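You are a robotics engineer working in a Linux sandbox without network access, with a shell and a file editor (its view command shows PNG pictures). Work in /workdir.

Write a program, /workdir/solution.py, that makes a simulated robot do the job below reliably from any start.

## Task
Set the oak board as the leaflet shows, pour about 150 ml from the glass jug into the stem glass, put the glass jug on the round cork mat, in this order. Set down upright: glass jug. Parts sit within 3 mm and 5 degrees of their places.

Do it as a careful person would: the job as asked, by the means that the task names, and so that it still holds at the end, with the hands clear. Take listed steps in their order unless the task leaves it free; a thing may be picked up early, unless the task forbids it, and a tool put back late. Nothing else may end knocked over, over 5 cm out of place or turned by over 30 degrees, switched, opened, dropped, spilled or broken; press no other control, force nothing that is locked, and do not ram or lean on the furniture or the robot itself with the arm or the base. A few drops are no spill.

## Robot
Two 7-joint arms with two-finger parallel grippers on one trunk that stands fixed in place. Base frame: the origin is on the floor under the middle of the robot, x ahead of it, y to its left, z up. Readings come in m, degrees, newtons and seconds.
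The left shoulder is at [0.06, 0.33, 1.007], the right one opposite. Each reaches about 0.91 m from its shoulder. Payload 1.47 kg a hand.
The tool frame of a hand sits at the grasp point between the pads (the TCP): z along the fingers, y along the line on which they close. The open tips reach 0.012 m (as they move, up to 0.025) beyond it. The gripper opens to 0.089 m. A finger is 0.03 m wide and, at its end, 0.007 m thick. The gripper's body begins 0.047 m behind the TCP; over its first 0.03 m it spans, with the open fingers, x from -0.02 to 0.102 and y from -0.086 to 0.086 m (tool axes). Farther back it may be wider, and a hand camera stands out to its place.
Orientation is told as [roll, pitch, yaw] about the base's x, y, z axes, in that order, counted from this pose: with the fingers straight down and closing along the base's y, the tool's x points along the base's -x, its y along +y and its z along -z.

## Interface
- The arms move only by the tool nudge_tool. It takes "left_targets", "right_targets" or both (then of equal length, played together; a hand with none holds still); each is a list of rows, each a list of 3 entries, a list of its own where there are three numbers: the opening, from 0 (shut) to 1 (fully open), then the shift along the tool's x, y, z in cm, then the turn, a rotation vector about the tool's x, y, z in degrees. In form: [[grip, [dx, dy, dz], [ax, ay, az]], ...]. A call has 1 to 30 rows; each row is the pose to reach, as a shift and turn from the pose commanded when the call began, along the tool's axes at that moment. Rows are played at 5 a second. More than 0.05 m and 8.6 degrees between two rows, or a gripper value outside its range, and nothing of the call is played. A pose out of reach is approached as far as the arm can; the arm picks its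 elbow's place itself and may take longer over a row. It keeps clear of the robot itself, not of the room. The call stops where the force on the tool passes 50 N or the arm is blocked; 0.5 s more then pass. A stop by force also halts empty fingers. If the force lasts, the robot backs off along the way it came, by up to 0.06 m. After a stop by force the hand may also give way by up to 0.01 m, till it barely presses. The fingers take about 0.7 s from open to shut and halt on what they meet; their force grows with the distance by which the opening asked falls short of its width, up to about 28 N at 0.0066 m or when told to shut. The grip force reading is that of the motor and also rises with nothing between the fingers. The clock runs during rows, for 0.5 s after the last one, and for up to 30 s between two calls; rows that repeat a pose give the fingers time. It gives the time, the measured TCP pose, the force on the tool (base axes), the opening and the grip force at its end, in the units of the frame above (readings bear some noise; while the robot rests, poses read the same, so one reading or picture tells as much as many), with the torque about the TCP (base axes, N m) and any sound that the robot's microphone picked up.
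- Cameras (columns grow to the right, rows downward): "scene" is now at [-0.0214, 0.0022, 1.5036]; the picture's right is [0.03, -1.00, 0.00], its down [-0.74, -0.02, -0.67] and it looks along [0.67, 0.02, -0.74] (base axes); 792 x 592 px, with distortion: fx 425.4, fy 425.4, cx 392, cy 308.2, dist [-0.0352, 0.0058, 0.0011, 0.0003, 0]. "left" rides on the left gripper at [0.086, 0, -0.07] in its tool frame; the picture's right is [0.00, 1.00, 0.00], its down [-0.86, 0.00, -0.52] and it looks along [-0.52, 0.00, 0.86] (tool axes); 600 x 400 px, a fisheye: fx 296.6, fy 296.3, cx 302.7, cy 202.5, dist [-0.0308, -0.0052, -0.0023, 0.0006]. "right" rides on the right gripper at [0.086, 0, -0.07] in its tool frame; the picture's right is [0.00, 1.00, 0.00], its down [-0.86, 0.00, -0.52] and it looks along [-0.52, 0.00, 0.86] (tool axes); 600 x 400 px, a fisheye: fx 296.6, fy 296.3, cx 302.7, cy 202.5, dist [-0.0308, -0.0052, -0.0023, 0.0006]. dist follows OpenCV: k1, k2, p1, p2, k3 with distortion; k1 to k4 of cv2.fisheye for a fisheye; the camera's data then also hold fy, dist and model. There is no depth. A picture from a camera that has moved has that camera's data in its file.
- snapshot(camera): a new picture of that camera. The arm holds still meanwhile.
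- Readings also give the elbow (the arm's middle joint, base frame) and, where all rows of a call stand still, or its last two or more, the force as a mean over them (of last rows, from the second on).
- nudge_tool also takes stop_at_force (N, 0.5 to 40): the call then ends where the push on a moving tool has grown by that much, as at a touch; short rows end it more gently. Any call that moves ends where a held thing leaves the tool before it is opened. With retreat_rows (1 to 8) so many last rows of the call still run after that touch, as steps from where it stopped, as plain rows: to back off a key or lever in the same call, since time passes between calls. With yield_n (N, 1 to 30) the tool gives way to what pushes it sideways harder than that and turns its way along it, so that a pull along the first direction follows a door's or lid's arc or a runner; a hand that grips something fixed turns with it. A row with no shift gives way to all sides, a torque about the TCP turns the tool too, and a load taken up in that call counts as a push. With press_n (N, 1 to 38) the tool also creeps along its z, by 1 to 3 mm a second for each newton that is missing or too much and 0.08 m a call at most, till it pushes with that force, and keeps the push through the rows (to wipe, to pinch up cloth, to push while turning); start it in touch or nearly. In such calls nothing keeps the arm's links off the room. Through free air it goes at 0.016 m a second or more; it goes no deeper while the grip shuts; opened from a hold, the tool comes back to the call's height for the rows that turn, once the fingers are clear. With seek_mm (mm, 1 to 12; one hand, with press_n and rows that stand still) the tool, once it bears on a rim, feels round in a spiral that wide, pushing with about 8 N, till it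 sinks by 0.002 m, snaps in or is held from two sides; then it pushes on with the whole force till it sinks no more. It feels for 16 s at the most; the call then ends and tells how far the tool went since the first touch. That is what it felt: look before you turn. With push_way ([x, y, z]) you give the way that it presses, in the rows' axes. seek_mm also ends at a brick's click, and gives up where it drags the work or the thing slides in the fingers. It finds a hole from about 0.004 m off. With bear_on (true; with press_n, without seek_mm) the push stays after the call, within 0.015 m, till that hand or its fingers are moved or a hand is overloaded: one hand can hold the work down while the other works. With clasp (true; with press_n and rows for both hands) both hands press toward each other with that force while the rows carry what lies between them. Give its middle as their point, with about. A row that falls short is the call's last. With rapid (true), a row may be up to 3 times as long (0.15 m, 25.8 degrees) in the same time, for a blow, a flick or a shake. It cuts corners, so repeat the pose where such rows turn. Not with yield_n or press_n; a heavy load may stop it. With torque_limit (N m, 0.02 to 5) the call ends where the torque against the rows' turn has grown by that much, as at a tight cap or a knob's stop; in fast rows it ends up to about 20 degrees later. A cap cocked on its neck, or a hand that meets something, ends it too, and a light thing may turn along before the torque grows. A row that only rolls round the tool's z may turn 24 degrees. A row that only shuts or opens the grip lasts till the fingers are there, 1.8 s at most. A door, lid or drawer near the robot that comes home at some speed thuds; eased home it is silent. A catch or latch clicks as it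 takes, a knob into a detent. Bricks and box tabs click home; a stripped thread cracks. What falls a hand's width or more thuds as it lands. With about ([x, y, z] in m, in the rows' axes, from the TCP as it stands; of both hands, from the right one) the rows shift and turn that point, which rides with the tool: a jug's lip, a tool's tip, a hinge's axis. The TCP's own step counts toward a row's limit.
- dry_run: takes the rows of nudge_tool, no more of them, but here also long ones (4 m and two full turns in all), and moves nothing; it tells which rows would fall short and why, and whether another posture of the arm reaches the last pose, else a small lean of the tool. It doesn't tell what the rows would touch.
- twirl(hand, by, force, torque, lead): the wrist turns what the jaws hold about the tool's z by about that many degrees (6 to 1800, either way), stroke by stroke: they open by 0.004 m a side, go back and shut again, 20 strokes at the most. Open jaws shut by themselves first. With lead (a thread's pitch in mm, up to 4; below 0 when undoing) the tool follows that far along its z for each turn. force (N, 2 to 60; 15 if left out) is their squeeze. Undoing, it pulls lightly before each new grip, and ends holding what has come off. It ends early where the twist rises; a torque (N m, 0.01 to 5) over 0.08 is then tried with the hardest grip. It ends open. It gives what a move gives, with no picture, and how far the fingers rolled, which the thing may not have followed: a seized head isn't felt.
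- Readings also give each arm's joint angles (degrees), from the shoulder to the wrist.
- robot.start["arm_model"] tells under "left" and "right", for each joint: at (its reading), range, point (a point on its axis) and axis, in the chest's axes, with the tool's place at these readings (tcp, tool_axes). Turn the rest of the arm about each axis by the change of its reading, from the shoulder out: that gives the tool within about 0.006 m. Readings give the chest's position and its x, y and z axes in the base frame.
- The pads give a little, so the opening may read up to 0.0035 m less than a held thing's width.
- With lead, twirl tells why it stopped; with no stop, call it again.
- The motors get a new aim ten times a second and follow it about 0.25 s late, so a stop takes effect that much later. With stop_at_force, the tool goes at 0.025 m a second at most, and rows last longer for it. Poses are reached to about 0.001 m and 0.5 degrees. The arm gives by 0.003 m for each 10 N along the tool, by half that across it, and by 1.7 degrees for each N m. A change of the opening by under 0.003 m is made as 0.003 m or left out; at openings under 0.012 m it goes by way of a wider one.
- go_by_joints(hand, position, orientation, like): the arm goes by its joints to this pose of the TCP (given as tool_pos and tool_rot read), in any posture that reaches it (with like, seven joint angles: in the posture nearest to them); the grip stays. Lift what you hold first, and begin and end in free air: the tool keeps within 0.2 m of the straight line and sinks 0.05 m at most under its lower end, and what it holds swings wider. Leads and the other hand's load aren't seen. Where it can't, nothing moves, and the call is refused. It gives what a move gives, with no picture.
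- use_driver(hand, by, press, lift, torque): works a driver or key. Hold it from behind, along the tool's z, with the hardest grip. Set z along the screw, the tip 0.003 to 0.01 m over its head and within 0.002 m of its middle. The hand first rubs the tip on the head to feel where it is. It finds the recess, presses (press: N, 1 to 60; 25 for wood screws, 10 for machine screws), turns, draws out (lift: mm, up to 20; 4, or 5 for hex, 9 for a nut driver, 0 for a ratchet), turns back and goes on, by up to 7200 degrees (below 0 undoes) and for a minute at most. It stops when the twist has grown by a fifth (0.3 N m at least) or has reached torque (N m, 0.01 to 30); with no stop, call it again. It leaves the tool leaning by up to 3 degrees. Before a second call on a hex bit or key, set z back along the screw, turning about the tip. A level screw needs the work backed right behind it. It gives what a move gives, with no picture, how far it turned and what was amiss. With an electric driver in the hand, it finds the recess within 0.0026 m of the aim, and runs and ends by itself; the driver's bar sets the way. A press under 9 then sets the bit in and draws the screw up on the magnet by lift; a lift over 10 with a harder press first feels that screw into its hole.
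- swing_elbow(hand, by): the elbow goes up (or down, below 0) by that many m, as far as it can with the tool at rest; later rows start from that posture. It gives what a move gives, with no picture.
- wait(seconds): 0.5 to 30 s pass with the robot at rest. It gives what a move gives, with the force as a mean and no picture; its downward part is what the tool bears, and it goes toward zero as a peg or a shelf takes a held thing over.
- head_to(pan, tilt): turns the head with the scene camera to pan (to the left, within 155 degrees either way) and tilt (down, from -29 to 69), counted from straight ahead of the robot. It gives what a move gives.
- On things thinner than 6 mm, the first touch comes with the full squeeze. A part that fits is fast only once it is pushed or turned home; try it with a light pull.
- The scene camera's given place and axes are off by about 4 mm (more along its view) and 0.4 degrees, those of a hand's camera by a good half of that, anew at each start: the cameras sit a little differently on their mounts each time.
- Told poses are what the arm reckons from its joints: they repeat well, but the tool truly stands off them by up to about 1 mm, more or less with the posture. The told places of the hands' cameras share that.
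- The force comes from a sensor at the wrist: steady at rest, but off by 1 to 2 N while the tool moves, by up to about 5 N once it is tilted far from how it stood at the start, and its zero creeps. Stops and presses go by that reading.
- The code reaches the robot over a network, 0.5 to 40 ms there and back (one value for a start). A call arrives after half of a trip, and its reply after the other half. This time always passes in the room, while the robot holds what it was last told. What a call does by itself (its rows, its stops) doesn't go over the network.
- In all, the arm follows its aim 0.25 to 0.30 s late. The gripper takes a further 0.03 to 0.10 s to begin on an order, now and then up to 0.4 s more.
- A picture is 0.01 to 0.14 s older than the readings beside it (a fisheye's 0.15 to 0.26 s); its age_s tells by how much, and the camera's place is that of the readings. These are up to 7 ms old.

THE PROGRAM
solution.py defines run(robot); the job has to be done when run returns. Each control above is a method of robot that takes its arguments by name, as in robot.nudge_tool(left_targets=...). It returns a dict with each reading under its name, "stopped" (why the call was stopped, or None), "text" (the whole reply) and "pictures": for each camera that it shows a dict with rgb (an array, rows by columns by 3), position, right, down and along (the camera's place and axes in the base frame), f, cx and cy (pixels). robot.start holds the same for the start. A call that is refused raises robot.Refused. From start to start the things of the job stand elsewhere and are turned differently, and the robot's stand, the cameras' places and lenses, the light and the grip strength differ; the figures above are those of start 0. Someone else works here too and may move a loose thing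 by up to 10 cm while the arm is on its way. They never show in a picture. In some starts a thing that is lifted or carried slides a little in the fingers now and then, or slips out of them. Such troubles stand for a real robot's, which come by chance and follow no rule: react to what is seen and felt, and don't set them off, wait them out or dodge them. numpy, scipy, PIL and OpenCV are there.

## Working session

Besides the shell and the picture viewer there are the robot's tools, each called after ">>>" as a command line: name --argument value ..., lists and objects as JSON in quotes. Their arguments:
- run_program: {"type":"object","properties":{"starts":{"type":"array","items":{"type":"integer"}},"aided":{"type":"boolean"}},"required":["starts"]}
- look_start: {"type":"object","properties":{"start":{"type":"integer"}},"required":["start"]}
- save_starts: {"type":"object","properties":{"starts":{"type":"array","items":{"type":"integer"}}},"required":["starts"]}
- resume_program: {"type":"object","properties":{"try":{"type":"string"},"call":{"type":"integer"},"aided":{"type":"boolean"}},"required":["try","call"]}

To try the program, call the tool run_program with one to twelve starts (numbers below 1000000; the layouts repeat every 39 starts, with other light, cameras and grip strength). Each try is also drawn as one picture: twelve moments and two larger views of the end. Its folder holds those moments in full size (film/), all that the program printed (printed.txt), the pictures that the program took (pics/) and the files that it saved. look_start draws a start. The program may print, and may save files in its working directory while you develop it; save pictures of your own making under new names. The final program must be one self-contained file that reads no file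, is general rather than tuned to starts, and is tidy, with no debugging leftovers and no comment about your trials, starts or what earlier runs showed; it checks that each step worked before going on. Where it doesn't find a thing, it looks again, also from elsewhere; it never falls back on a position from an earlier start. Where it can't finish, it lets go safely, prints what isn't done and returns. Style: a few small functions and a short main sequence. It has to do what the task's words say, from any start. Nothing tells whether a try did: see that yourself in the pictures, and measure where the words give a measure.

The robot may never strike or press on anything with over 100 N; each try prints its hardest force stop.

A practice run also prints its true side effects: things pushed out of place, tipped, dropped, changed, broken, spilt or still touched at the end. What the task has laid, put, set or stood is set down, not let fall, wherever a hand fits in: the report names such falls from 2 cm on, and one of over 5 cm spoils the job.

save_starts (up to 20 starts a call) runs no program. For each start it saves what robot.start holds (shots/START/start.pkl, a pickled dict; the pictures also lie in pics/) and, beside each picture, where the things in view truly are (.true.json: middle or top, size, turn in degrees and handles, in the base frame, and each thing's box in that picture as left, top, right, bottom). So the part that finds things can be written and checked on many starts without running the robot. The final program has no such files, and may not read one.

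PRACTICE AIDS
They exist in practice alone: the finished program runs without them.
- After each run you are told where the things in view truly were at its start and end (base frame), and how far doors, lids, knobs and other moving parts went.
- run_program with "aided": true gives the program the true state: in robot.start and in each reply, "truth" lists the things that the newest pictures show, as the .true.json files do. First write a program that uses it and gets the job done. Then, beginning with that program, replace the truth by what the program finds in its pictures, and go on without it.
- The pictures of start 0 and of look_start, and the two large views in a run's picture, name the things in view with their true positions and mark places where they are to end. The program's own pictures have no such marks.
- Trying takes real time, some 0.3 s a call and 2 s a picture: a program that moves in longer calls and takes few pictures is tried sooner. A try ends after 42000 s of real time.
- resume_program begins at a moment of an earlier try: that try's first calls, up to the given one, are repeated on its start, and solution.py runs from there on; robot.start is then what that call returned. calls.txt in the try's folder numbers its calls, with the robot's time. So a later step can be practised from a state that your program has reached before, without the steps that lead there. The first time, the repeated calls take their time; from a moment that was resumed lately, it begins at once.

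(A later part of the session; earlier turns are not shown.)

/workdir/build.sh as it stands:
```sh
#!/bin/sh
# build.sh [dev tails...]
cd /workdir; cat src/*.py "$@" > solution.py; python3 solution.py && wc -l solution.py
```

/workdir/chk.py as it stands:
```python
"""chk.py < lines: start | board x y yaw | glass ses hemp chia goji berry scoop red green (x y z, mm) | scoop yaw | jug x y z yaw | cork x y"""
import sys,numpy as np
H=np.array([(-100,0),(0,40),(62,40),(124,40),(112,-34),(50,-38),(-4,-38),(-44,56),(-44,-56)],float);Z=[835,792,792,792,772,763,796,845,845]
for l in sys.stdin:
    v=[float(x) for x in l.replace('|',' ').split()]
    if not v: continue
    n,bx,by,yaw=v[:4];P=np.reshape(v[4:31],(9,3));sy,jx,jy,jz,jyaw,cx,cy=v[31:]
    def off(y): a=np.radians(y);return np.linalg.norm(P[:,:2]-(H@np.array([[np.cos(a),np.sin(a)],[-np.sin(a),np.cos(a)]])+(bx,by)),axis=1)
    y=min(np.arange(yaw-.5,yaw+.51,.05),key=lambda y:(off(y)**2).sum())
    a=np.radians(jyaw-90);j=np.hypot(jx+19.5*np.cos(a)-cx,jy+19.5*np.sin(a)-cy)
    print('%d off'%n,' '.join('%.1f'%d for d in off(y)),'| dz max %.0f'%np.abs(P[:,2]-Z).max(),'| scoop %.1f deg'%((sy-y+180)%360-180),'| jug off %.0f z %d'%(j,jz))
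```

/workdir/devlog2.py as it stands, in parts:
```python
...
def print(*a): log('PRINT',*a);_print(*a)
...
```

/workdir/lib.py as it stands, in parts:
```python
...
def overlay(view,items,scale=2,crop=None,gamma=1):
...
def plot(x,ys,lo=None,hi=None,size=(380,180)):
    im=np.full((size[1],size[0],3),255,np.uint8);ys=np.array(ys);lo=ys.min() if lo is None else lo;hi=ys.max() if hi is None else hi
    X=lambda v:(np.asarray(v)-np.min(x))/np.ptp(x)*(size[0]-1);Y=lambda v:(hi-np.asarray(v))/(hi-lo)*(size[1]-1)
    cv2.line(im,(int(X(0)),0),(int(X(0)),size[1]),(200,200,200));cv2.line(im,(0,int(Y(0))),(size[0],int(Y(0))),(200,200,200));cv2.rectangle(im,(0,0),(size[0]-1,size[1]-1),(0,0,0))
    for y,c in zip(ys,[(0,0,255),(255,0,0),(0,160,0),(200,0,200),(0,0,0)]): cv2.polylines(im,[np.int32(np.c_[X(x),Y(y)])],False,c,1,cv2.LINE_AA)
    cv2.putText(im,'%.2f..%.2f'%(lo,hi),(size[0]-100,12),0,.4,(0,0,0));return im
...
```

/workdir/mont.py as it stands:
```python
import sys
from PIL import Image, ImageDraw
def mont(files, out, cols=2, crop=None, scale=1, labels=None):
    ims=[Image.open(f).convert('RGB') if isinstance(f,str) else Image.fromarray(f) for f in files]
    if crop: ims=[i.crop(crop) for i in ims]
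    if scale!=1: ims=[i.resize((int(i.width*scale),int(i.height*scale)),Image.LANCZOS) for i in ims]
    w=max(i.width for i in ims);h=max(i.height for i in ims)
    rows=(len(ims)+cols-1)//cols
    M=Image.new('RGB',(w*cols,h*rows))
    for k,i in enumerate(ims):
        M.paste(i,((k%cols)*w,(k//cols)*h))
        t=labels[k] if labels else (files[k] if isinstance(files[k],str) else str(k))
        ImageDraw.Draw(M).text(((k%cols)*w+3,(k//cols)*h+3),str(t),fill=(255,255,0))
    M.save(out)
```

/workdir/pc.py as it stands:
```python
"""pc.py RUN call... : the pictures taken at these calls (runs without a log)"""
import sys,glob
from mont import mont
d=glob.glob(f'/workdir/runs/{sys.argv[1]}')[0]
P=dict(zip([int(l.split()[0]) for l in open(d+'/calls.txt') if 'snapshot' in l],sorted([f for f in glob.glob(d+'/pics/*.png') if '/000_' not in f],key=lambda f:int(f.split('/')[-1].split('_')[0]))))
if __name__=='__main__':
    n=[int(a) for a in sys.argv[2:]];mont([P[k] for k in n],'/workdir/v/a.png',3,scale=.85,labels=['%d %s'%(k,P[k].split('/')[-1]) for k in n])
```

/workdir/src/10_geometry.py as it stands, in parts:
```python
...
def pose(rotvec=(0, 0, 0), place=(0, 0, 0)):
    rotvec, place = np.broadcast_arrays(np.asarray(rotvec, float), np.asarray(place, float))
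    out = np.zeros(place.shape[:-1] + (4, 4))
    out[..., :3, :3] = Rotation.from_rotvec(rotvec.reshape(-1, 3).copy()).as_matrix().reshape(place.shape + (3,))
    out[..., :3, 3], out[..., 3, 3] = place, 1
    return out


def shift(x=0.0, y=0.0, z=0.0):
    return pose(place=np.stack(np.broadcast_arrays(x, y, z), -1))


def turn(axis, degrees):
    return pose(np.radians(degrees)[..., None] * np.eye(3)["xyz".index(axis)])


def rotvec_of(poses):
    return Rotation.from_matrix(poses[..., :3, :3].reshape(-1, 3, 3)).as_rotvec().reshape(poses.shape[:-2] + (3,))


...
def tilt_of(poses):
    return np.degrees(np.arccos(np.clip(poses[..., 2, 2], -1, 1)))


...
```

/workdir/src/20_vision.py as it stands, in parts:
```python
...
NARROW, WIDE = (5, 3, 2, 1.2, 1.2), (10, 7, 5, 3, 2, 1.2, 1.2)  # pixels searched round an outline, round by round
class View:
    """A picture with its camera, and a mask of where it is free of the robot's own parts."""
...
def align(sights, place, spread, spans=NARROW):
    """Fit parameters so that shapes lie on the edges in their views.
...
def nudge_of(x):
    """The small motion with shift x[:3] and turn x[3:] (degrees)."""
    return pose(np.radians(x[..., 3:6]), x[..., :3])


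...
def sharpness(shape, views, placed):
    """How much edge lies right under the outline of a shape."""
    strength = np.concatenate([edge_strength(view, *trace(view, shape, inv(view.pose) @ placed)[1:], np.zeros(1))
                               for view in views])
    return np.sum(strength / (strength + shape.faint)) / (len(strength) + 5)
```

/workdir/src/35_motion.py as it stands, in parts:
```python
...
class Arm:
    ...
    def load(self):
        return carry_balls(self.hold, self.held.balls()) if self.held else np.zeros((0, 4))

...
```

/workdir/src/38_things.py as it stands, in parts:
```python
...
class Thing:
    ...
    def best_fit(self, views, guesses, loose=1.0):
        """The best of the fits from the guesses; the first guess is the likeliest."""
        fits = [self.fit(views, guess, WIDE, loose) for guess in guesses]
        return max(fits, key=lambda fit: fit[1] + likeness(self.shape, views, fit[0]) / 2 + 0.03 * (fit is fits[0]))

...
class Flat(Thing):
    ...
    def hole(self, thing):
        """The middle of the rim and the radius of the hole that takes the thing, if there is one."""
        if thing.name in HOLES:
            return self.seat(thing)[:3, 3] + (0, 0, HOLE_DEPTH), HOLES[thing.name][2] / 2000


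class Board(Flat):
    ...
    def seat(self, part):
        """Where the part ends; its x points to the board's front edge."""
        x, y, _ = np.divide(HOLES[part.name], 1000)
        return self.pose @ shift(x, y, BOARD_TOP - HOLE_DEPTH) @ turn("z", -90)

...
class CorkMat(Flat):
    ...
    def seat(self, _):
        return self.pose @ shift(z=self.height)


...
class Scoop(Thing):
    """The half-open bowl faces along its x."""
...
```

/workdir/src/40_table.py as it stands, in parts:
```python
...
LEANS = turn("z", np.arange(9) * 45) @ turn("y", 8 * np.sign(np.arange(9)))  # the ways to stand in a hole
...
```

```bash
cd /workdir && ./build.sh && cp solution.py final_053.py && grep -n "open(\|pickle\|truth\|/workdir\|run 0\|start [0-9]" solution.py; python3 -m pyflakes solution.py 2>&1 | head; sed -n 1,32p solution.py; diff final_048.py solution.py | grep -c '^[<>]'
```

```text
1670 solution.py
python3.13: No module named pyflakes
"""Set the smoothie board as its leaflet shows, pour 150 ml, put the jug on the cork mat.

Lengths are in metres. A pose is a 4 x 4 matrix in the base frame; most helpers take stacks of them.
"""
from collections import namedtuple
from copy import copy
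from functools import partial
from itertools import product

import cv2
import numpy as np
from numpy.linalg import inv, norm
from scipy.spatial import cKDTree
from scipy.spatial.transform import Rotation


class Trouble(Exception):
    """A step did not work. The message tells what was seen or felt; stray is a thing that has to be looked for."""

    def __init__(self, message, stray=None):
        super().__init__(message)
        self.stray = stray


# ---------------------------------------------------------------- geometry

def pose(rotvec=(0, 0, 0), place=(0, 0, 0)):
    rotvec, place = np.broadcast_arrays(np.asarray(rotvec, float), np.asarray(place, float))
    out = np.zeros(place.shape[:-1] + (4, 4))
    out[..., :3, :3] = Rotation.from_rotvec(rotvec.reshape(-1, 3).copy()).as_matrix().reshape(place.shape + (3,))
    out[..., :3, 3], out[..., 3, 3] = place, 1
    return out
24
```

>>> run_program --starts '[423,424,426,427,431,437,440,445,448,452,461,467]'

```text
start 423: the program ran to its end; ended at 1487 s after 1016 calls; force stops 0; side effects: none; picture: runs/053_start423/film.png
truly, at the start (base frame, m): oak board middle [0.71, 0.006, 0.752], turned -88.0 degrees; stem glass middle [0.543, 0.488, 0.833], turned 83.0 degrees; jar of sesame seeds middle [0.503, -0.397, 0.79], turned -24.0 degrees; jar of hemp seeds middle [0.656, -0.204, 0.79], turned -14.0 degrees; jar of chia seeds middle [0.737, -0.414, 0.79], turned -168.0 degrees; covered dish of goji berries middle [0.697, -0.325, 0.77], turned -79.0 degrees; garnish strawberry middle [0.63, -0.381, 0.761], turned 144.0 degrees; wooden seed scoop middle [0.514, -0.29, 0.762], turned 92.0 degrees; red paper straw middle [0.694, 0.407, 0.759], turned 173.0 degrees; green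 paper straw middle [0.655, 0.412, 0.759], turned 173.0 degrees; glass jug middle [0.525, 0.354, 0.808], turned 173.0 degrees; round cork mat top [0.527, 0.054, 0.748], turned -87.0 degrees
truly, at the end (base frame, m): oak board middle [0.71, 0.006, 0.752], turned -88.0 degrees; stem glass middle [0.707, 0.106, 0.835], turned 84.0 degrees; jar of sesame seeds middle [0.75, 0.007, 0.792], turned 145.0 degrees; jar of hemp seeds middle [0.753, -0.054, 0.792], turned 58.0 degrees; jar of chia seeds middle [0.755, -0.117, 0.792], turned -97.0 degrees; covered dish of goji berries middle [0.681, -0.107, 0.772], turned -50.0 degrees; garnish strawberry middle [0.673, -0.047, 0.763], turned -176.0 degrees; wooden seed scoop middle [0.671, 0.008, 0.796], turned -89.0 degrees; red paper straw middle [0.765, 0.052, 0.845], turned 61.0 degrees; green paper straw middle [0.652, 0.047, 0.845], turned -54.0 degrees; glass jug middle [0.512, 0.064, 0.808], turned 57.0 degrees; round cork mat top [0.527, 0.054, 0.748], turned -87.0 degrees; dark grey board middle [0.594, 0.42, 0.749], turned 83.0 degrees; dark grey board middle [0.606, -0.313, 0.749], turned -87.0 degrees
150 ml are in the glass.
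Done.

start 424: the program ran to its end; ended at 1864 s after 1265 calls; force stops 0; side effects: none; picture: runs/053_start424/film.png
truly, at the start (base frame, m): oak board middle [0.664, 0.003, 0.752], turned -86.0 degrees; stem glass middle [0.567, 0.418, 0.833], turned 81.0 degrees; jar of sesame seeds middle [0.687, -0.407, 0.79], turned -42.0 degrees; jar of hemp seeds middle [0.471, -0.38, 0.79], turned 115.0 degrees; jar of chia seeds middle [0.641, -0.233, 0.79], turned -100.0 degrees; covered dish of goji berries middle [0.562, -0.313, 0.77], turned -101.0 degrees; garnish strawberry middle [0.535, -0.175, 0.757], turned 142.0 degrees; wooden seed scoop middle [0.492, -0.274, 0.762], turned 82.0 degrees; red paper straw middle [0.716, 0.333, 0.759], turned 171.0 degrees; green paper straw middle [0.677, 0.339, 0.759], turned 171.0 degrees; glass jug middle [0.546, 0.285, 0.808], turned 171.0 degrees; round cork mat top [0.465, -0.003, 0.748], turned -88.0 degrees
truly, at the end (base frame, m): oak board middle [0.664, 0.003, 0.752], turned -86.0 degrees; stem glass middle [0.657, 0.102, 0.835], turned 59.0 degrees; jar of sesame seeds middle [0.704, 0.007, 0.792], turned 18.0 degrees; jar of hemp seeds middle [0.708, -0.056, 0.792], turned 1.0 degrees; jar of chia seeds middle [0.713, -0.117, 0.792], turned -29.0 degrees; covered dish of goji berries middle [0.638, -0.111, 0.772], turned 133.0 degrees; garnish strawberry middle [0.631, -0.048, 0.763], turned 115.0 degrees; wooden seed scoop middle [0.625, 0.004, 0.796], turned -85.0 degrees; red paper straw middle [0.717, 0.052, 0.845], turned 78.0 degrees; green paper straw middle [0.605, 0.043, 0.845], turned -7.0 degrees; glass jug middle [0.448, 0.004, 0.808], turned 56.0 degrees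; round cork mat top [0.465, -0.003, 0.748], turned -88.0 degrees; dark grey board middle [0.617, 0.349, 0.749], turned 81.0 degrees; dark grey board middle [0.578, -0.313, 0.749], turned -97.0 degrees
Trouble: the fingers did not find the red straw
146 ml are in the glass.
Done.

start 426: the program ran to its end; ended at 1868 s after 1288 calls; force stops 0; side effects: none; picture: runs/053_start426/film.png
truly, at the start (base frame, m): oak board middle [0.498, -0.013, 0.752], turned -90.0 degrees; stem glass middle [0.469, 0.39, 0.833], turned 128.0 degrees; jar of sesame seeds middle [0.556, -0.449, 0.79], turned -161.0 degrees; jar of hemp seeds middle [0.505, -0.314, 0.79], turned -177.0 degrees; jar of chia seeds middle [0.392, -0.325, 0.79], turned -130.0 degrees; covered dish of goji berries middle [0.347, -0.22, 0.768], turned 17.0 degrees; garnish strawberry middle [0.436, -0.46, 0.761], turned -124.0 degrees; wooden seed scoop middle [0.337, -0.321, 0.762], turned 92.0 degrees; red paper straw middle [0.632, 0.443, 0.759], turned -142.0 degrees; green paper straw middle [0.601, 0.418, 0.759], turned -142.0 degrees; glass jug middle [0.552, 0.285, 0.808], turned -142.0 degrees; round cork mat top [0.308, -0.061, 0.748], turned -90.0 degrees
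truly, at the end (base frame, m): oak board middle [0.497, -0.013, 0.752], turned -90.0 degrees; stem glass middle [0.498, 0.087, 0.835], turned 163.0 degrees; jar of sesame seeds middle [0.537, -0.013, 0.792], turned 34.0 degrees; jar of hemp seeds middle [0.538, -0.075, 0.792], turned 86.0 degrees; jar of chia seeds middle [0.538, -0.137, 0.792], turned 64.0 degrees; covered dish of goji berries middle [0.464, -0.125, 0.772], turned -63.0 degrees; garnish strawberry middle [0.46, -0.063, 0.763], turned 122.0 degrees; wooden seed scoop middle [0.46, -0.01, 0.796], turned -90.0 degrees; red paper straw middle [0.554, 0.031, 0.845], turned -112.0 degrees; green paper straw middle [0.441, 0.031, 0.845], turned -8.0 degrees; glass jug middle [0.289, -0.052, 0.808], turned 60.0 degrees; round cork mat top [0.308, -0.061, 0.748], turned -90.0 degrees; dark grey board middle [0.428, -0.346, 0.749], turned -87.0 degrees; dark grey board middle [0.553, 0.38, 0.749], turned 128.0 degrees
Trouble: the sesame jar slipped out of the hand
149 ml are in the glass.
Done.

start 427: the program ran to its end; ended at 2046 s after 1383 calls; force stops 0; side effects: none; picture: runs/053_start427/film.png
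truly, at the start (base frame, m): oak board middle [0.735, 0.104, 0.752], turned -89.0 degrees; stem glass middle [0.738, 0.512, 0.833], turned -17.0 degrees; jar of sesame seeds middle [0.627, -0.127, 0.79], turned 130.0 degrees; jar of hemp seeds middle [0.712, -0.304, 0.79], turned 72.0 degrees; jar of chia seeds middle [0.507, -0.3, 0.79], turned 89.0 degrees; covered dish of goji berries middle [0.615, -0.218, 0.77], turned 133.0 degrees; garnish strawberry middle [0.704, -0.163, 0.761], turned 95.0 degrees; wooden seed scoop middle [0.527, -0.21, 0.762], turned 95.0 degrees; red paper straw middle [0.634, 0.375, 0.759], turned 73.0 degrees; green paper straw middle [0.646, 0.413, 0.759], turned 73.0 degrees; glass jug middle [0.609, 0.551, 0.808], turned 73.0 degrees; round cork mat top [0.553, 0.115, 0.748], turned -91.0 degrees
truly, at the end (base frame, m): oak board middle [0.735, 0.104, 0.752], turned -89.0 degrees; stem glass middle [0.732, 0.204, 0.835], turned -27.0 degrees; jar of sesame seeds middle [0.775, 0.105, 0.792], turned 145.0 degrees; jar of hemp seeds middle [0.776, 0.043, 0.792], turned 144.0 degrees; jar of chia seeds middle [0.777, -0.019, 0.792], turned 16.0 degrees; covered dish of goji berries middle [0.702, -0.009, 0.772], turned 60.0 degrees; garnish strawberry middle [0.698, 0.053, 0.763], turned 69.0 degrees; wooden seed scoop middle [0.697, 0.108, 0.796], turned -90.0 degrees; red paper straw middle [0.789, 0.15, 0.845], turned -54.0 degrees; green paper straw middle [0.678, 0.147, 0.845], turned -51.0 degrees; glass jug middle [0.547, 0.134, 0.808], turned 22.0 degrees; round cork mat top [0.553, 0.115, 0.748], turned -91.0 degrees; dark grey board middle [0.663, 0.472, 0.749], turned -17.0 degrees
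144 ml are in the glass.
Done.

start 431: the program ran to its end; ended at 2442 s after 1667 calls; force stops 0; side effects: none; picture: runs/053_start431/film.png
truly, at the start (base frame, m): oak board middle [0.731, 0.051, 0.752], turned -88.0 degrees; stem glass middle [0.646, 0.323, 0.833], turned -158.0 degrees; jar of sesame seeds middle [0.634, -0.211, 0.79], turned -2.0 degrees; jar of hemp seeds middle [0.595, -0.068, 0.76], turned 178.0 degrees; jar of chia seeds middle [0.7, -0.25, 0.79], turned -90.0 degrees; covered dish of goji berries middle [0.54, -0.383, 0.767], turned -72.0 degrees; garnish strawberry middle [0.662, -0.151, 0.761], turned -148.0 degrees; wooden seed scoop middle [0.53, -0.222, 0.762], turned 89.0 degrees; red paper straw middle [0.643, 0.495, 0.759], turned -68.0 degrees; green paper straw middle [0.657, 0.458, 0.759], turned -68.0 degrees; glass jug middle [0.771, 0.373, 0.808], turned -68.0 degrees; round cork mat top [0.554, 0.029, 0.748], turned -110.0 degrees
truly, at the end (base frame, m): oak board middle [0.731, 0.051, 0.752], turned -89.0 degrees; stem glass middle [0.728, 0.151, 0.835], turned 135.0 degrees; jar of sesame seeds middle [0.772, 0.052, 0.792], turned 78.0 degrees; jar of hemp seeds middle [0.773, -0.01, 0.792], turned -130.0 degrees; jar of chia seeds middle [0.774, -0.071, 0.792], turned -18.0 degrees; covered dish of goji berries middle [0.7, -0.062, 0.772], turned 142.0 degrees; garnish strawberry middle [0.695, 0.0, 0.763], turned -96.0 degrees; wooden seed scoop middle [0.693, 0.055, 0.796], turned -86.0 degrees; red paper straw middle [0.786, 0.096, 0.845], turned -38.0 degrees; green paper straw middle [0.673, 0.093, 0.845], turned -33.0 degrees; glass jug middle [0.533, 0.033, 0.808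], turned 75.0 degrees; round cork mat top [0.554, 0.029, 0.748], turned -110.0 degrees; dark grey board middle [0.68, 0.401, 0.749], turned -158.0 degrees
Trouble: the glass is no longer where it was
Trouble: the fingers did not find the green straw
Trouble: the fingers did not find the green straw
148 ml are in the glass.
Done.

start 437: the program ran to its end; ended at 1654 s after 1100 calls; force stops 0; side effects: none; picture: runs/053_start437/film.png
truly, at the start (base frame, m): oak board middle [0.698, 0.015, 0.752], turned -92.0 degrees; stem glass middle [0.632, 0.297, 0.833], turned -128.0 degrees; jar of sesame seeds middle [0.819, -0.462, 0.76], turned -87.0 degrees; jar of hemp seeds middle [0.683, -0.29, 0.79], turned -166.0 degrees; jar of chia seeds middle [0.669, -0.427, 0.79], turned -151.0 degrees; covered dish of goji berries middle [0.547, -0.462, 0.77], turned 10.0 degrees; garnish strawberry middle [0.577, -0.217, 0.757], turned -5.0 degrees; wooden seed scoop middle [0.53, -0.321, 0.762], turned 89.0 degrees; red paper straw middle [0.543, 0.444, 0.759], turned -38.0 degrees; green paper straw middle [0.575, 0.419, 0.759], turned -38.0 degrees; glass jug middle [0.716, 0.402, 0.808], turned -38.0 degrees; round cork mat top [0.522, -0.103, 0.748], turned -82.0 degrees
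truly, at the end (base frame, m): oak board middle [0.698, 0.015, 0.752], turned -92.0 degrees; stem glass middle [0.702, 0.116, 0.835], turned 169.0 degrees; jar of sesame seeds middle [0.739, 0.013, 0.792], turned -72.0 degrees; jar of hemp seeds middle [0.736, -0.048, 0.792], turned -78.0 degrees; jar of chia seeds middle [0.734, -0.11, 0.792], turned -76.0 degrees; covered dish of goji berries middle [0.661, -0.095, 0.772], turned -68.0 degrees; garnish strawberry middle [0.659, -0.032, 0.763], turned -48.0 degrees; wooden seed scoop middle [0.661, 0.02, 0.796], turned -93.0 degrees; red paper straw middle [0.756, 0.057, 0.845], turned -24.0 degrees; green paper straw middle [0.644, 0.061, 0.845], turned 6.0 degrees; glass jug middle [0.504, -0.098, 0.808], turned 76.0 degrees; round cork mat top [0.522, -0.103, 0.748], turned -82.0 degrees; dark grey board middle [0.622, 0.381, 0.749], turned -128.0 degrees; dark grey board middle [0.62, -0.35, 0.749], turned -90.0 degrees
144 ml are in the glass.
Done.

start 440: the program ran to its end; ended at 1739 s after 1162 calls; force stops 0; side effects: none; picture: runs/053_start440/film.png
truly, at the start (base frame, m): oak board middle [0.735, 0.12, 0.752], turned -89.0 degrees; stem glass middle [0.595, 0.48, 0.833], turned 154.0 degrees; jar of sesame seeds middle [0.815, -0.274, 0.76], turned -87.0 degrees; jar of hemp seeds middle [0.609, -0.396, 0.76], turned -174.0 degrees; jar of chia seeds middle [0.699, -0.2, 0.79], turned -86.0 degrees; covered dish of goji berries middle [0.597, -0.202, 0.77], turned 89.0 degrees; garnish strawberry middle [0.704, -0.118, 0.761], turned -142.0 degrees; wooden seed scoop middle [0.528, -0.182, 0.762], turned 92.0 degrees; red paper straw middle [0.72, 0.598,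 0.759], turned -116.0 degrees; green paper straw middle [0.703, 0.562, 0.759], turned -116.0 degrees; glass jug middle [0.716, 0.421, 0.808], turned -116.0 degrees; round cork mat top [0.529, 0.133, 0.748], turned -68.0 degrees
truly, at the end (base frame, m): oak board middle [0.735, 0.12, 0.752], turned -89.0 degrees; stem glass middle [0.732, 0.22, 0.835], turned -178.0 degrees; jar of sesame seeds middle [0.775, 0.121, 0.792], turned -157.0 degrees; jar of hemp seeds middle [0.776, 0.06, 0.792], turned -73.0 degrees; jar of chia seeds middle [0.777, -0.004, 0.792], turned -91.0 degrees; covered dish of goji berries middle [0.703, 0.007, 0.772], turned -3.0 degrees; garnish strawberry middle [0.698, 0.07, 0.763], turned 139.0 degrees; wooden seed scoop middle [0.697, 0.123, 0.796], turned -87.0 degrees; red paper straw middle [0.789, 0.166, 0.845], turned -27.0 degrees; green paper straw middle [0.678, 0.162, 0.845], turned -6.0 degrees; glass jug middle [0.512, 0.142, 0.808], turned 60.0 degrees; round cork mat top [0.529, 0.133, 0.748], turned -68.0 degrees; dark grey board middle [0.676, 0.508, 0.749], turned 154.0 degrees
146 ml are in the glass.
Done.

start 445: the program ran to its end; ended at 1605 s after 1140 calls; force stops 0; side effects: none; picture: runs/053_start445/film.png
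truly, at the start (base frame, m): oak board middle [0.67, -0.082, 0.752], turned -94.0 degrees; stem glass middle [0.679, 0.304, 0.833], turned -19.0 degrees; jar of sesame seeds middle [0.69, -0.494, 0.79], turned 33.0 degrees; jar of hemp seeds middle [0.533, -0.213, 0.76], turned -7.0 degrees; jar of chia seeds middle [0.604, -0.36, 0.79], turned -38.0 degrees; covered dish of goji berries middle [0.561, -0.454, 0.77], turned 123.0 degrees; garnish strawberry middle [0.519, -0.541, 0.757], turned -7.0 degrees; wooden seed scoop middle [0.501, -0.373, 0.762], turned 85.0 degrees; red paper straw middle [0.569, 0.172, 0.759], turned 71.0 degrees; green paper straw middle [0.582, 0.21, 0.759], turned 71.0 degrees; glass jug middle [0.552, 0.349, 0.808], turned 71.0 degrees; round cork mat top [0.46, -0.037, 0.748], turned -86.0 degrees; round cork mat middle [0.46, -0.037, 0.744], turned -86.0 degrees
truly, at the end (base frame, m): oak board middle [0.67, -0.082, 0.752], turned -94.0 degrees; stem glass middle [0.677, 0.017, 0.835], turned 21.0 degrees; jar of sesame seeds middle [0.709, -0.085, 0.792], turned -170.0 degrees; jar of hemp seeds middle [0.705, -0.147, 0.792], turned 5.0 degrees; jar of chia seeds middle [0.701, -0.209, 0.792], turned -179.0 degrees; covered dish of goji berries middle [0.628, -0.191, 0.772], turned 0.0 degrees; garnish strawberry middle [0.631, -0.129, 0.763], turned 28.0 degrees; wooden seed scoop middle [0.632, -0.075, 0.796], turned -94.0 degrees; red paper straw middle [0.729, -0.042, 0.845], turned 24.0 degrees; green paper straw middle [0.617, -0.034, 0.845], turned -42.0 degrees; glass jug middle [0.446, -0.025, 0.808], turned 45.0 degrees; round cork mat top [0.46, -0.037, 0.748], turned -86.0 degrees; dark grey board middle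 [0.59, -0.406, 0.749], turned -93.0 degrees
Trouble: the fingers did not find the red straw
150 ml are in the glass.
Done.

start 448: the program ran to its end; ended at 1988 s after 1347 calls; force stops 0; side effects: none; picture: runs/053_start448/film.png
truly, at the start (base frame, m): oak board middle [0.611, 0.028, 0.752], turned -87.0 degrees; stem glass middle [0.416, 0.296, 0.833], turned 178.0 degrees; jar of sesame seeds middle [0.668, -0.531, 0.76], turned 17.0 degrees; jar of hemp seeds middle [0.607, -0.283, 0.79], turned 77.0 degrees; jar of chia seeds middle [0.6, -0.35, 0.79], turned -90.0 degrees; covered dish of goji berries middle [0.528, -0.355, 0.77], turned 159.0 degrees; garnish strawberry middle [0.56, -0.509, 0.751], turned 157.0 degrees; wooden seed scoop middle [0.43, -0.322, 0.762], turned 89.0 degrees; red paper straw middle [0.481, 0.456, 0.759], turned -92.0 degrees; green paper straw middle [0.48, 0.416, 0.759], turned -92.0 degrees; glass jug middle [0.551, 0.293, 0.808], turned -92.0 degrees; round cork mat top [0.426, -0.016, 0.748], turned -77.0 degrees
truly, at the end (base frame, m): oak board middle [0.611, 0.028, 0.752], turned -87.0 degrees; stem glass middle [0.606, 0.128, 0.835], turned 107.0 degrees; jar of sesame seeds middle [0.65, 0.03, 0.792], turned 123.0 degrees; jar of hemp seeds middle [0.654, -0.032, 0.792], turned -86.0 degrees; jar of chia seeds middle [0.658, -0.093, 0.792], turned 151.0 degrees; covered dish of goji berries middle [0.582, -0.087, 0.772], turned -33.0 degrees; garnish strawberry middle [0.576, -0.025, 0.763], turned -29.0 degrees; wooden seed scoop middle [0.573, 0.029, 0.796], turned -92.0 degrees; red paper straw middle [0.664, 0.075, 0.845], turned -101.0 degrees; green paper straw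 middle [0.553, 0.068, 0.845], turned -27.0 degrees; glass jug middle [0.407, -0.012, 0.808], turned 76.0 degrees; round cork mat top [0.426, -0.016, 0.748], turned -78.0 degrees; dark grey board middle [0.478, 0.355, 0.749], turned 178.0 degrees; dark grey board middle [0.52, -0.35, 0.749], turned -90.0 degrees
Trouble: the red straw did not come along
Trouble: the red straw did not come along
150 ml are in the glass.
Done.

start 452: the program ran to its end; ended at 1572 s after 1050 calls; force stops 0; side effects: none; picture: runs/053_start452/film.png
truly, at the start (base frame, m): oak board middle [0.684, -0.012, 0.752], turned -88.0 degrees; stem glass middle [0.491, 0.344, 0.833], turned 144.0 degrees; jar of sesame seeds middle [0.68, -0.451, 0.79], turned 86.0 degrees; jar of hemp seeds middle [0.669, -0.275, 0.79], turned 150.0 degrees; jar of chia seeds middle [0.529, -0.534, 0.76], turned -177.0 degrees; covered dish of goji berries middle [0.565, -0.265, 0.77], turned 91.0 degrees; garnish strawberry middle [0.428, -0.238, 0.757], turned -85.0 degrees; wooden seed scoop middle [0.48, -0.321, 0.762], turned 89.0 degrees; red paper straw middle [0.634, 0.439, 0.759], turned -126.0 degrees; green paper straw middle [0.611, 0.406, 0.759], turned -126.0 degrees; glass jug middle [0.599, 0.265, 0.808], turned -126.0 degrees; round cork mat top [0.484, -0.026, 0.748], turned -115.0 degrees
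truly, at the end (base frame, m): oak board middle [0.684, -0.012, 0.752], turned -88.0 degrees; stem glass middle [0.68, 0.089, 0.835], turned 87.0 degrees; jar of sesame seeds middle [0.724, -0.012, 0.792], turned -172.0 degrees; jar of hemp seeds middle [0.726, -0.073, 0.792], turned 96.0 degrees; jar of chia seeds middle [0.728, -0.134, 0.792], turned 48.0 degrees; covered dish of goji berries middle [0.655, -0.125, 0.772], turned 4.0 degrees; garnish strawberry middle [0.649, -0.065, 0.763], turned 127.0 degrees; wooden seed scoop middle [0.646, -0.009, 0.796], turned -90.0 degrees; red paper straw middle [0.738, 0.034, 0.845], turned -52.0 degrees; green paper straw middle [0.626, 0.03, 0.845], turned 18.0 degrees; glass jug middle [0.465, -0.018, 0.808], turned 62.0 degrees; round cork mat top [0.484, -0.026, 0.748], turned -115.0 degrees; dark grey board middle [0.575, 0.357, 0.749], turned 144.0 degrees; dark grey board middle [0.57, -0.35, 0.749], turned -90.0 degrees
Trouble: the red straw did not come along
150 ml are in the glass.
Done.

start 461: the program ran to its end; ended at 1828 s after 1197 calls; force stops 0; side effects: none; picture: runs/053_start461/film.png
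truly, at the start (base frame, m): oak board middle [0.631, -0.079, 0.752], turned 91.0 degrees; stem glass middle [0.581, 0.314, 0.833], turned -4.0 degrees; jar of sesame seeds middle [0.619, -0.46, 0.79], turned 19.0 degrees; jar of hemp seeds middle [0.575, -0.306, 0.79], turned -105.0 degrees; jar of chia seeds middle [0.398, -0.484, 0.79], turned 102.0 degrees; covered dish of goji berries middle [0.527, -0.403, 0.77], turned -151.0 degrees; garnish strawberry middle [0.508, -0.521, 0.761], turned 14.0 degrees; wooden seed scoop middle [0.448, -0.374, 0.762], turned 81.0 degrees; red paper straw middle [0.509, 0.158, 0.759], turned 86.0 degrees; green paper straw middle [0.512, 0.198, 0.759], turned 86.0 degrees; glass jug middle [0.447, 0.324, 0.808], turned 86.0 degrees; round cork mat top [0.434, -0.095, 0.748], turned -102.0 degrees
truly, at the end (base frame, m): oak board middle [0.631, -0.079, 0.752], turned 91.0 degrees; stem glass middle [0.633, -0.179, 0.835], turned -34.0 degrees; jar of sesame seeds middle [0.592, -0.079, 0.792], turned 88.0 degrees; jar of hemp seeds middle [0.591, -0.018, 0.792], turned 157.0 degrees; jar of chia seeds middle [0.59, 0.044, 0.792], turned 26.0 degrees; covered dish of goji berries middle [0.664, 0.034, 0.772], turned -132.0 degrees; garnish strawberry middle [0.668, -0.029, 0.763], turned 82.0 degrees; wooden seed scoop middle [0.669, -0.082, 0.796], turned 91.0 degrees; red paper straw middle [0.576, -0.124, 0.845], turned -37.0 degrees; green paper straw middle [0.689, -0.122, 0.845], turned -66.0 degrees; glass jug middle [0.42, -0.108, 0.808], turned 135.0 degrees; round cork mat top [0.434, -0.095, 0.748], turned -102.0 degrees; dark grey board middle [0.533, -0.415, 0.749], turned -98.0 degrees; dark grey board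 middle [0.516, 0.259, 0.749], turned -4.0 degrees
148 ml are in the glass.
Done.

start 467: the program ran to its end; ended at 1666 s after 1125 calls; force stops 0; side effects: none; picture: runs/053_start467/film.png
truly, at the start (base frame, m): oak board middle [0.635, 0.077, 0.752], turned -93.0 degrees; stem glass middle [0.638, 0.522, 0.833], turned -23.0 degrees; jar of sesame seeds middle [0.622, -0.375, 0.79], turned -73.0 degrees; jar of hemp seeds middle [0.441, -0.072, 0.76], turned 178.0 degrees; jar of chia seeds middle [0.59, -0.2, 0.79], turned 89.0 degrees; covered dish of goji berries middle [0.511, -0.286, 0.77], turned 1.0 degrees; garnish strawberry middle [0.534, -0.355, 0.761], turned 160.0 degrees; wooden seed scoop middle [0.425, -0.226, 0.762], turned 87.0 degrees; red paper straw middle [0.52, 0.398, 0.759], turned 67.0 degrees; green paper straw middle [0.535, 0.435, 0.759], turned 67.0 degrees; glass jug middle [0.515, 0.575, 0.808], turned 67.0 degrees; round cork mat top [0.417, 0.107, 0.748], turned -90.0 degrees
truly, at the end (base frame, m): oak board middle [0.635, 0.077, 0.752], turned -93.0 degrees; stem glass middle [0.642, 0.176, 0.835], turned -117.0 degrees; jar of sesame seeds middle [0.676, 0.074, 0.792], turned 42.0 degrees; jar of hemp seeds middle [0.672, 0.012, 0.792], turned -115.0 degrees; jar of chia seeds middle [0.668, -0.049, 0.792], turned -170.0 degrees; covered dish of goji berries middle [0.594, -0.033, 0.772], turned 144.0 degrees; garnish strawberry middle [0.595, 0.03, 0.763], turned -89.0 degrees; wooden seed scoop middle [0.597, 0.083, 0.796], turned -93.0 degrees; red paper straw middle [0.694, 0.118, 0.845], turned -71.0 degrees; green paper straw middle [0.581, 0.123, 0.845], turned -30.0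 degrees; glass jug middle [0.402, 0.12, 0.808], turned 45.0 degrees; round cork mat top [0.417, 0.107, 0.748], turned -90.0 degrees; dark grey board middle [0.559, 0.49, 0.749], turned -23.0 degrees; dark grey board middle [0.514, -0.257, 0.749], turned -92.0 degrees
Trouble: the scoop is no longer where it was
155 ml are in the glass.
Done.
```

```bash
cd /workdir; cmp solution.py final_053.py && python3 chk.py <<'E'
423 710 6 -88 | 707 106 835 750 7 792 753 -54 792 755 -117 792 681 -107 772 673 -47 763 671 8 796 765 52 845 652 47 845 | -89 | 512 64 808 57 | 527 54
424 664 3 -86 | 657 102 835 704 7 792 708 -56 792 713 -117 792 638 -111 772 631 -48 763 625 4 796 717 52 845 605 43 845 | -85 | 448 4 808 56 | 465 -3
426 497 -13 -90 | 498 87 835 537 -13 792 538 -75 792 538 -137 792 464 -125 772 460 -63 763 460 -10 796 554 31 845 441 31 845 | -90 | 289 -52 808 60 | 308 -61
427 735 104 -89 | 732 204 835 775 105 792 776 43 792 777 -19 792 702 -9 772 698 53 763 697 108 796 789 150 845 678 147 845 | -90 | 547 134 808 22 | 553 115
431 731 51 -89 | 728 151 835 772 52 792 773 -10 792 774 -71 792 700 -62 772 695 0 763 693 55 796 786 96 845 673 93 845 | -86 | 533 33 808 75 | 554 29
437 698 15 -92 | 702 116 835 739 13 792 736 -48 792 734 -110 792 661 -95 772 659 -32 763 661 20 796 756 57 845 644 61 845 | -93 | 504 -98 808 76 | 522 -103
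440 735 120 -89 | 732 220 835 775 121 792 776 60 792 777 -4 792 703 7 772 698 70 763 697 123 796 789 166 845 678 162 845 | -87 | 512 142 808 60 | 529 133
445 670 -82 -94 | 677 17 835 709 -85 792 705 -147 792 701 -209 792 628 -191 772 631 -129 763 632 -75 796 729 -42 845 617 -34 845 | -94 | 446 -25 808 45 | 460 -37
448 611 28 -87 | 606 128 835 650 30 792 654 -32 792 658 -93 792 582 -87 772 576 -25 763 573 29 796 664 75 845 553 68 845 | -92 | 407 -12 808 76 | 426 -16
452 684 -12 -88 | 680 89 835 724 -12 792 726 -73 792 728 -134 792 655 -125 772 649 -65 763 646 -9 796 738 34 845 626 30 845 | -90 | 465 -18 808 62 | 484 -26
461 631 -79 91 | 633 -179 835 592 -79 792 591 -18 792 590 44 792 664 34 772 668 -29 763 669 -82 796 576 -124 845 689 -122 845 | 91 | 420 -108 808 135 | 434 -95
467 635 77 -93 | 642 176 835 676 74 792 672 12 792 668 -49 792 594 -33 772 595 30 763 597 83 796 694 118 845 581 123 845 | -93 | 402 120 808 45 | 417 107
E
cat > last.py <<'E'
"""last.py RUNPREFIX: the last picture of the pour in each logless try"""
import sys,glob
from mont import mont
ims=[];lab=[]
for d in sorted(glob.glob(f'/workdir/runs/{sys.argv[1]}*')):
    L=[l.split() for l in open(d+'/calls.txt')];k=[l[3] for l in L]
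    P=dict(zip([i for i,x in enumerate(k) if x=='snapshot'],sorted([f for f in glob.glob(d+'/pics/*.png') if '/000_' not in f],key=lambda f:int(f.split('/')[-1].split('_')[0]))))
    i=max(i for i in P if k[i-9:i+1]==['nudge_tool','snapshot']*5)
    ims.append(P[i]);lab.append(d[-3:])
mont(ims,'/workdir/v/a.png',4,scale=.7,labels=lab)
E
python3 last.py 053
```

```text
423 off 0.9 0.6 0.7 0.7 0.6 1.8 1.0 0.8 0.8 | dz max 0 | scoop -1.2 deg | jug off 1 z 808
424 off 0.8 1.1 0.4 0.7 0.3 2.1 0.8 1.1 0.2 | dz max 0 | scoop 0.8 deg | jug off 4 z 808
426 off 1.3 0.1 0.8 0.6 0.6 0.8 1.3 1.2 0.2 | dz max 0 | scoop -0.2 deg | jug off 2 z 808
427 off 1.0 0.2 0.3 0.5 1.3 0.2 0.8 1.4 0.2 | dz max 0 | scoop -1.1 deg | jug off 2 z 808
431 off 0.4 1.0 0.4 0.9 0.2 0.7 1.0 0.5 1.0 | dz max 0 | scoop 2.5 deg | jug off 2 z 808
437 off 1.2 1.2 0.4 0.5 1.2 1.8 0.9 0.5 0.4 | dz max 0 | scoop -1.0 deg | jug off 1 z 808
440 off 0.7 0.1 1.1 1.2 0.6 0.9 0.2 1.2 0.7 | dz max 0 | scoop 1.7 deg | jug off 1 z 808
445 off 0.8 0.9 0.6 0.5 0.4 2.4 0.5 0.1 0.3 | dz max 0 | scoop 0.1 deg | jug off 2 z 808
448 off 0.5 1.0 0.5 0.7 1.8 1.0 0.9 0.5 0.9 | dz max 0 | scoop -5.1 deg | jug off 1 z 808
452 off 1.1 1.5 0.7 0.8 0.7 1.9 0.5 0.3 0.4 | dz max 0 | scoop -2.2 deg | jug off 2 z 808
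461 off 0.6 1.1 1.0 0.8 0.8 0.6 0.5 0.4 1.4 | dz max 0 | scoop 0.2 deg | jug off 1 z 808
467 off 1.4 1.3 1.0 0.3 0.5 1.1 0.4 0.6 1.4 | dz max 0 | scoop 0.4 deg | jug off 1 z 808
```

View /workdir/v/a.png

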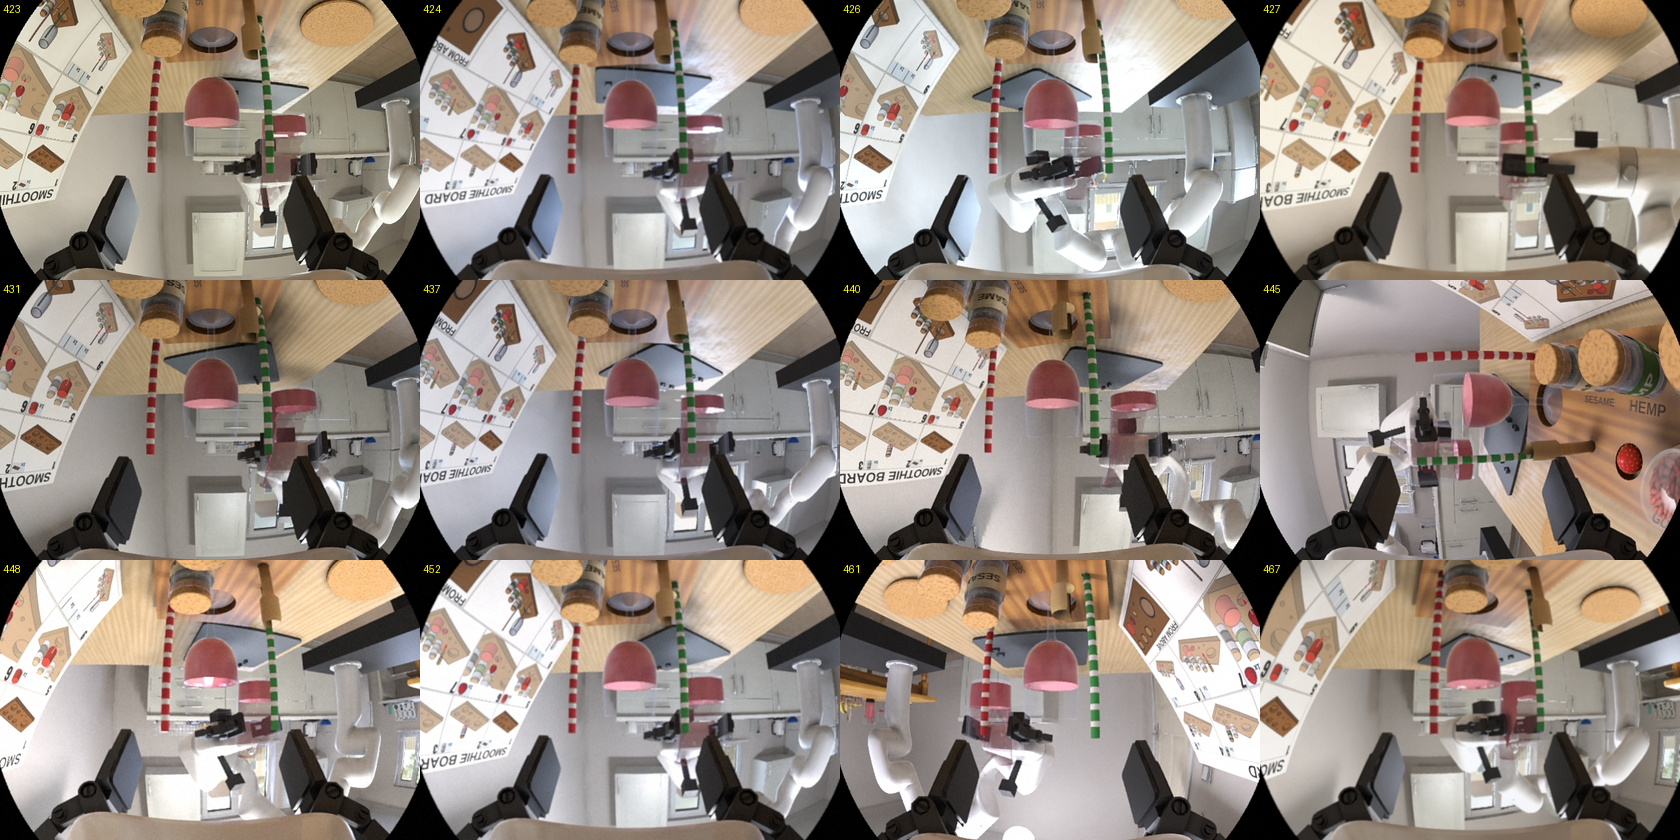

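```bash
cd /workdir; for d in runs/050_*; do echo "${d##*start}: $(grep 'SEATS scoop' $d/log.txt | sed 's/.*\] \[\([^]]*\)\].*/\1/' | awk '{printf "%s ",$3}')"; done; echo "true: 382 -1.6, 401 1.0, 403 .5, 404 1.2, 409 1.1, 410 1.8, 413 -.3, 414 -1.2, 415 2.8, 417 .8, 418 0, 420 -.8"; grep -n -A12 "^def sharpness" src/20_vision.py; python3 - <<'E'
import glob,json
d='/workdir/runs/053_start448'
L=[l.split() for l in open(d+'/calls.txt')]
s=''.join({'snapshot':'S','wait':'.','nudge_tool':'n','go_by_joints':'J','head_to':'h'}[l[3]] for l in L)
for i in range(300,900,100): print(i+1,s[i:i+100])
E
```

```text
382: 118.4 -1.5 
401: 119.8 -1.5 
403: 120.1 -4.5 0. 
404: 117. 1.5 
409: 117. 0. 
410: 117.2 1.5 
413: 112.7 4.5 0. 
414: 122.8 3. 0. 
415: 112.4 1.6 
417: 104.5 0. 
418: 105. 0. 
420: 115.1 3. -1.5 
true: 382 -1.6, 401 1.0, 403 .5, 404 1.2, 409 1.1, 410 1.8, 413 -.3, 414 -1.2, 415 2.8, 417 .8, 418 0, 420 -.8
136:def sharpness(shape, views, placed):
137-    """How much edge lies right under the outline of a shape."""
138-    strength = np.concatenate([edge_strength(view, *trace(view, shape, inv(view.pose) @ placed)[1:], np.zeros(1))
139-                               for view in views])
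140-    return np.sum(strength / (strength + shape.faint)) / (len(strength) + 5)
301 .SJ.nn.Snn...nn...nn...nSnJ.n.Sn.Sn.Sn.n.n...nnnnJJ.SJ.SJ.SJ.nn.Snn...nn...nSnJ.n.Sn.Sn.Sn.n.n...nnn
401 nJ.SJ.SJ.SJ.SJ.SJ.SJ.nn.Snn...nnJJ.n.Sn.Sn.Sn.J.SSSJ.nJ.n.Sn.Sn.Sn.J.SSSn.SSn.SSn.n.n.n.n.J.n.n...nn
501 nnJ.J.SJ.SJ.SJ.nn.Snn...nnJJ.n.Sn.Sn.Sn.J.SSSn.SSn.SSn.n.n.J.n.n...nnnnJ.SJ.SJ.SJ.nn.Snn...nn...nnnn
601 J.SJ.SJ.SJJ.SJ.SJ.SJJ.nn.Snn...nnnnn.Sn.Sn.Sn.n.nn.n.n.n...nnnnJ.SJ.SJ.SJ.SJ.SJ.SJJ.nn.Snn...nn...nn
701 ...nSn...nnnnnJ.SJJ.SJJ.SJJ.nn.Snn...nn...nn...nn...nn...nn...nSn...nnnnnJ.SJ.SJ.SJJ.nn.Snn...nSnJJ.
801 n.Sn.Sn.Sn.J.SSSn.SSn.SSn.n.SSn.SSJ.n.n...nnnnJ.SJ.SJ.SJ.nn.Snn...nn...nn...nn...nnnnJ.SJJ.SJJ.SJ.nn
```

```bash
cd /workdir && cat > s448.py <<'E'
from lib import *
from pc import P
s=Scoop('scoop');ims=[];lab=[]
def view(n):
    p=json.load(open(P[n][:-3]+'json'));p['rgb']=cv2.imread(P[n])[:,:,::-1];return View(p)
b=Board('board');b.pose=shift(.611,.028,.74)@turn('z',-86.9)
for ns in ([575,578,581],[603,606,609]):
    V=[view(n) for n in ns]
    for v in V:
        x,_=align([(v,b.shape)],lambda x,view,_:inv(view.pose)@b.pose@nudge_of(x),(.002,.002,.001,.15,.15,.4),WIDE)
        v.pose=inv(b.pose@nudge_of(x)@inv(b.pose))@v.pose;v.hole=b.hole(s)
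    Q,sh=s.best_fit(V,b.seat(s)@LEANS)
    a=np.arange(-12,12.1,.75) if ns[0]>600 else np.arange(0,360,1.5)
    Q=Q@turn('z',np.degrees(rotvec_of(inv(Q)@b.seat(s))[2]))
    f=np.array([[sharpness(s.lip,[v],Q@turn('z',t)) for t in a] for v in V]);g=np.array([sharpness(s.lip,V,Q@turn('z',t)) for t in a])
    print(ns,'share %.2f tilt %.1f'%(sh,tilt_of(Q)),'best',a[g.argmax()],'per view',a[f.argmax(1)])
    if ns[0]>600:
        print(np.round(g,2))
        for v,n in zip(V,ns): ims.append(overlay(v,[(s.lip,Q@turn('z',a[g.argmax()]))],6,200));lab.append(str(n))
        ims.append(plot(a,[*f,g],size=(400,400)));lab.append('')
mont(ims,'v/a.png',4,labels=lab)
E
python3 s448.py 053_start448
```

```text
Traceback (most recent call last):
  File "/workdir/s448.py", line 8, in <module>
    V=[view(n) for n in ns]
       ~~~~^^^
  File "/workdir/s448.py", line 5, in view
    p=json.load(open(P[n][:-3]+'json'));p['rgb']=cv2.imread(P[n])[:,:,::-1];return View(p)
                     ~^^^
KeyError: 575
```

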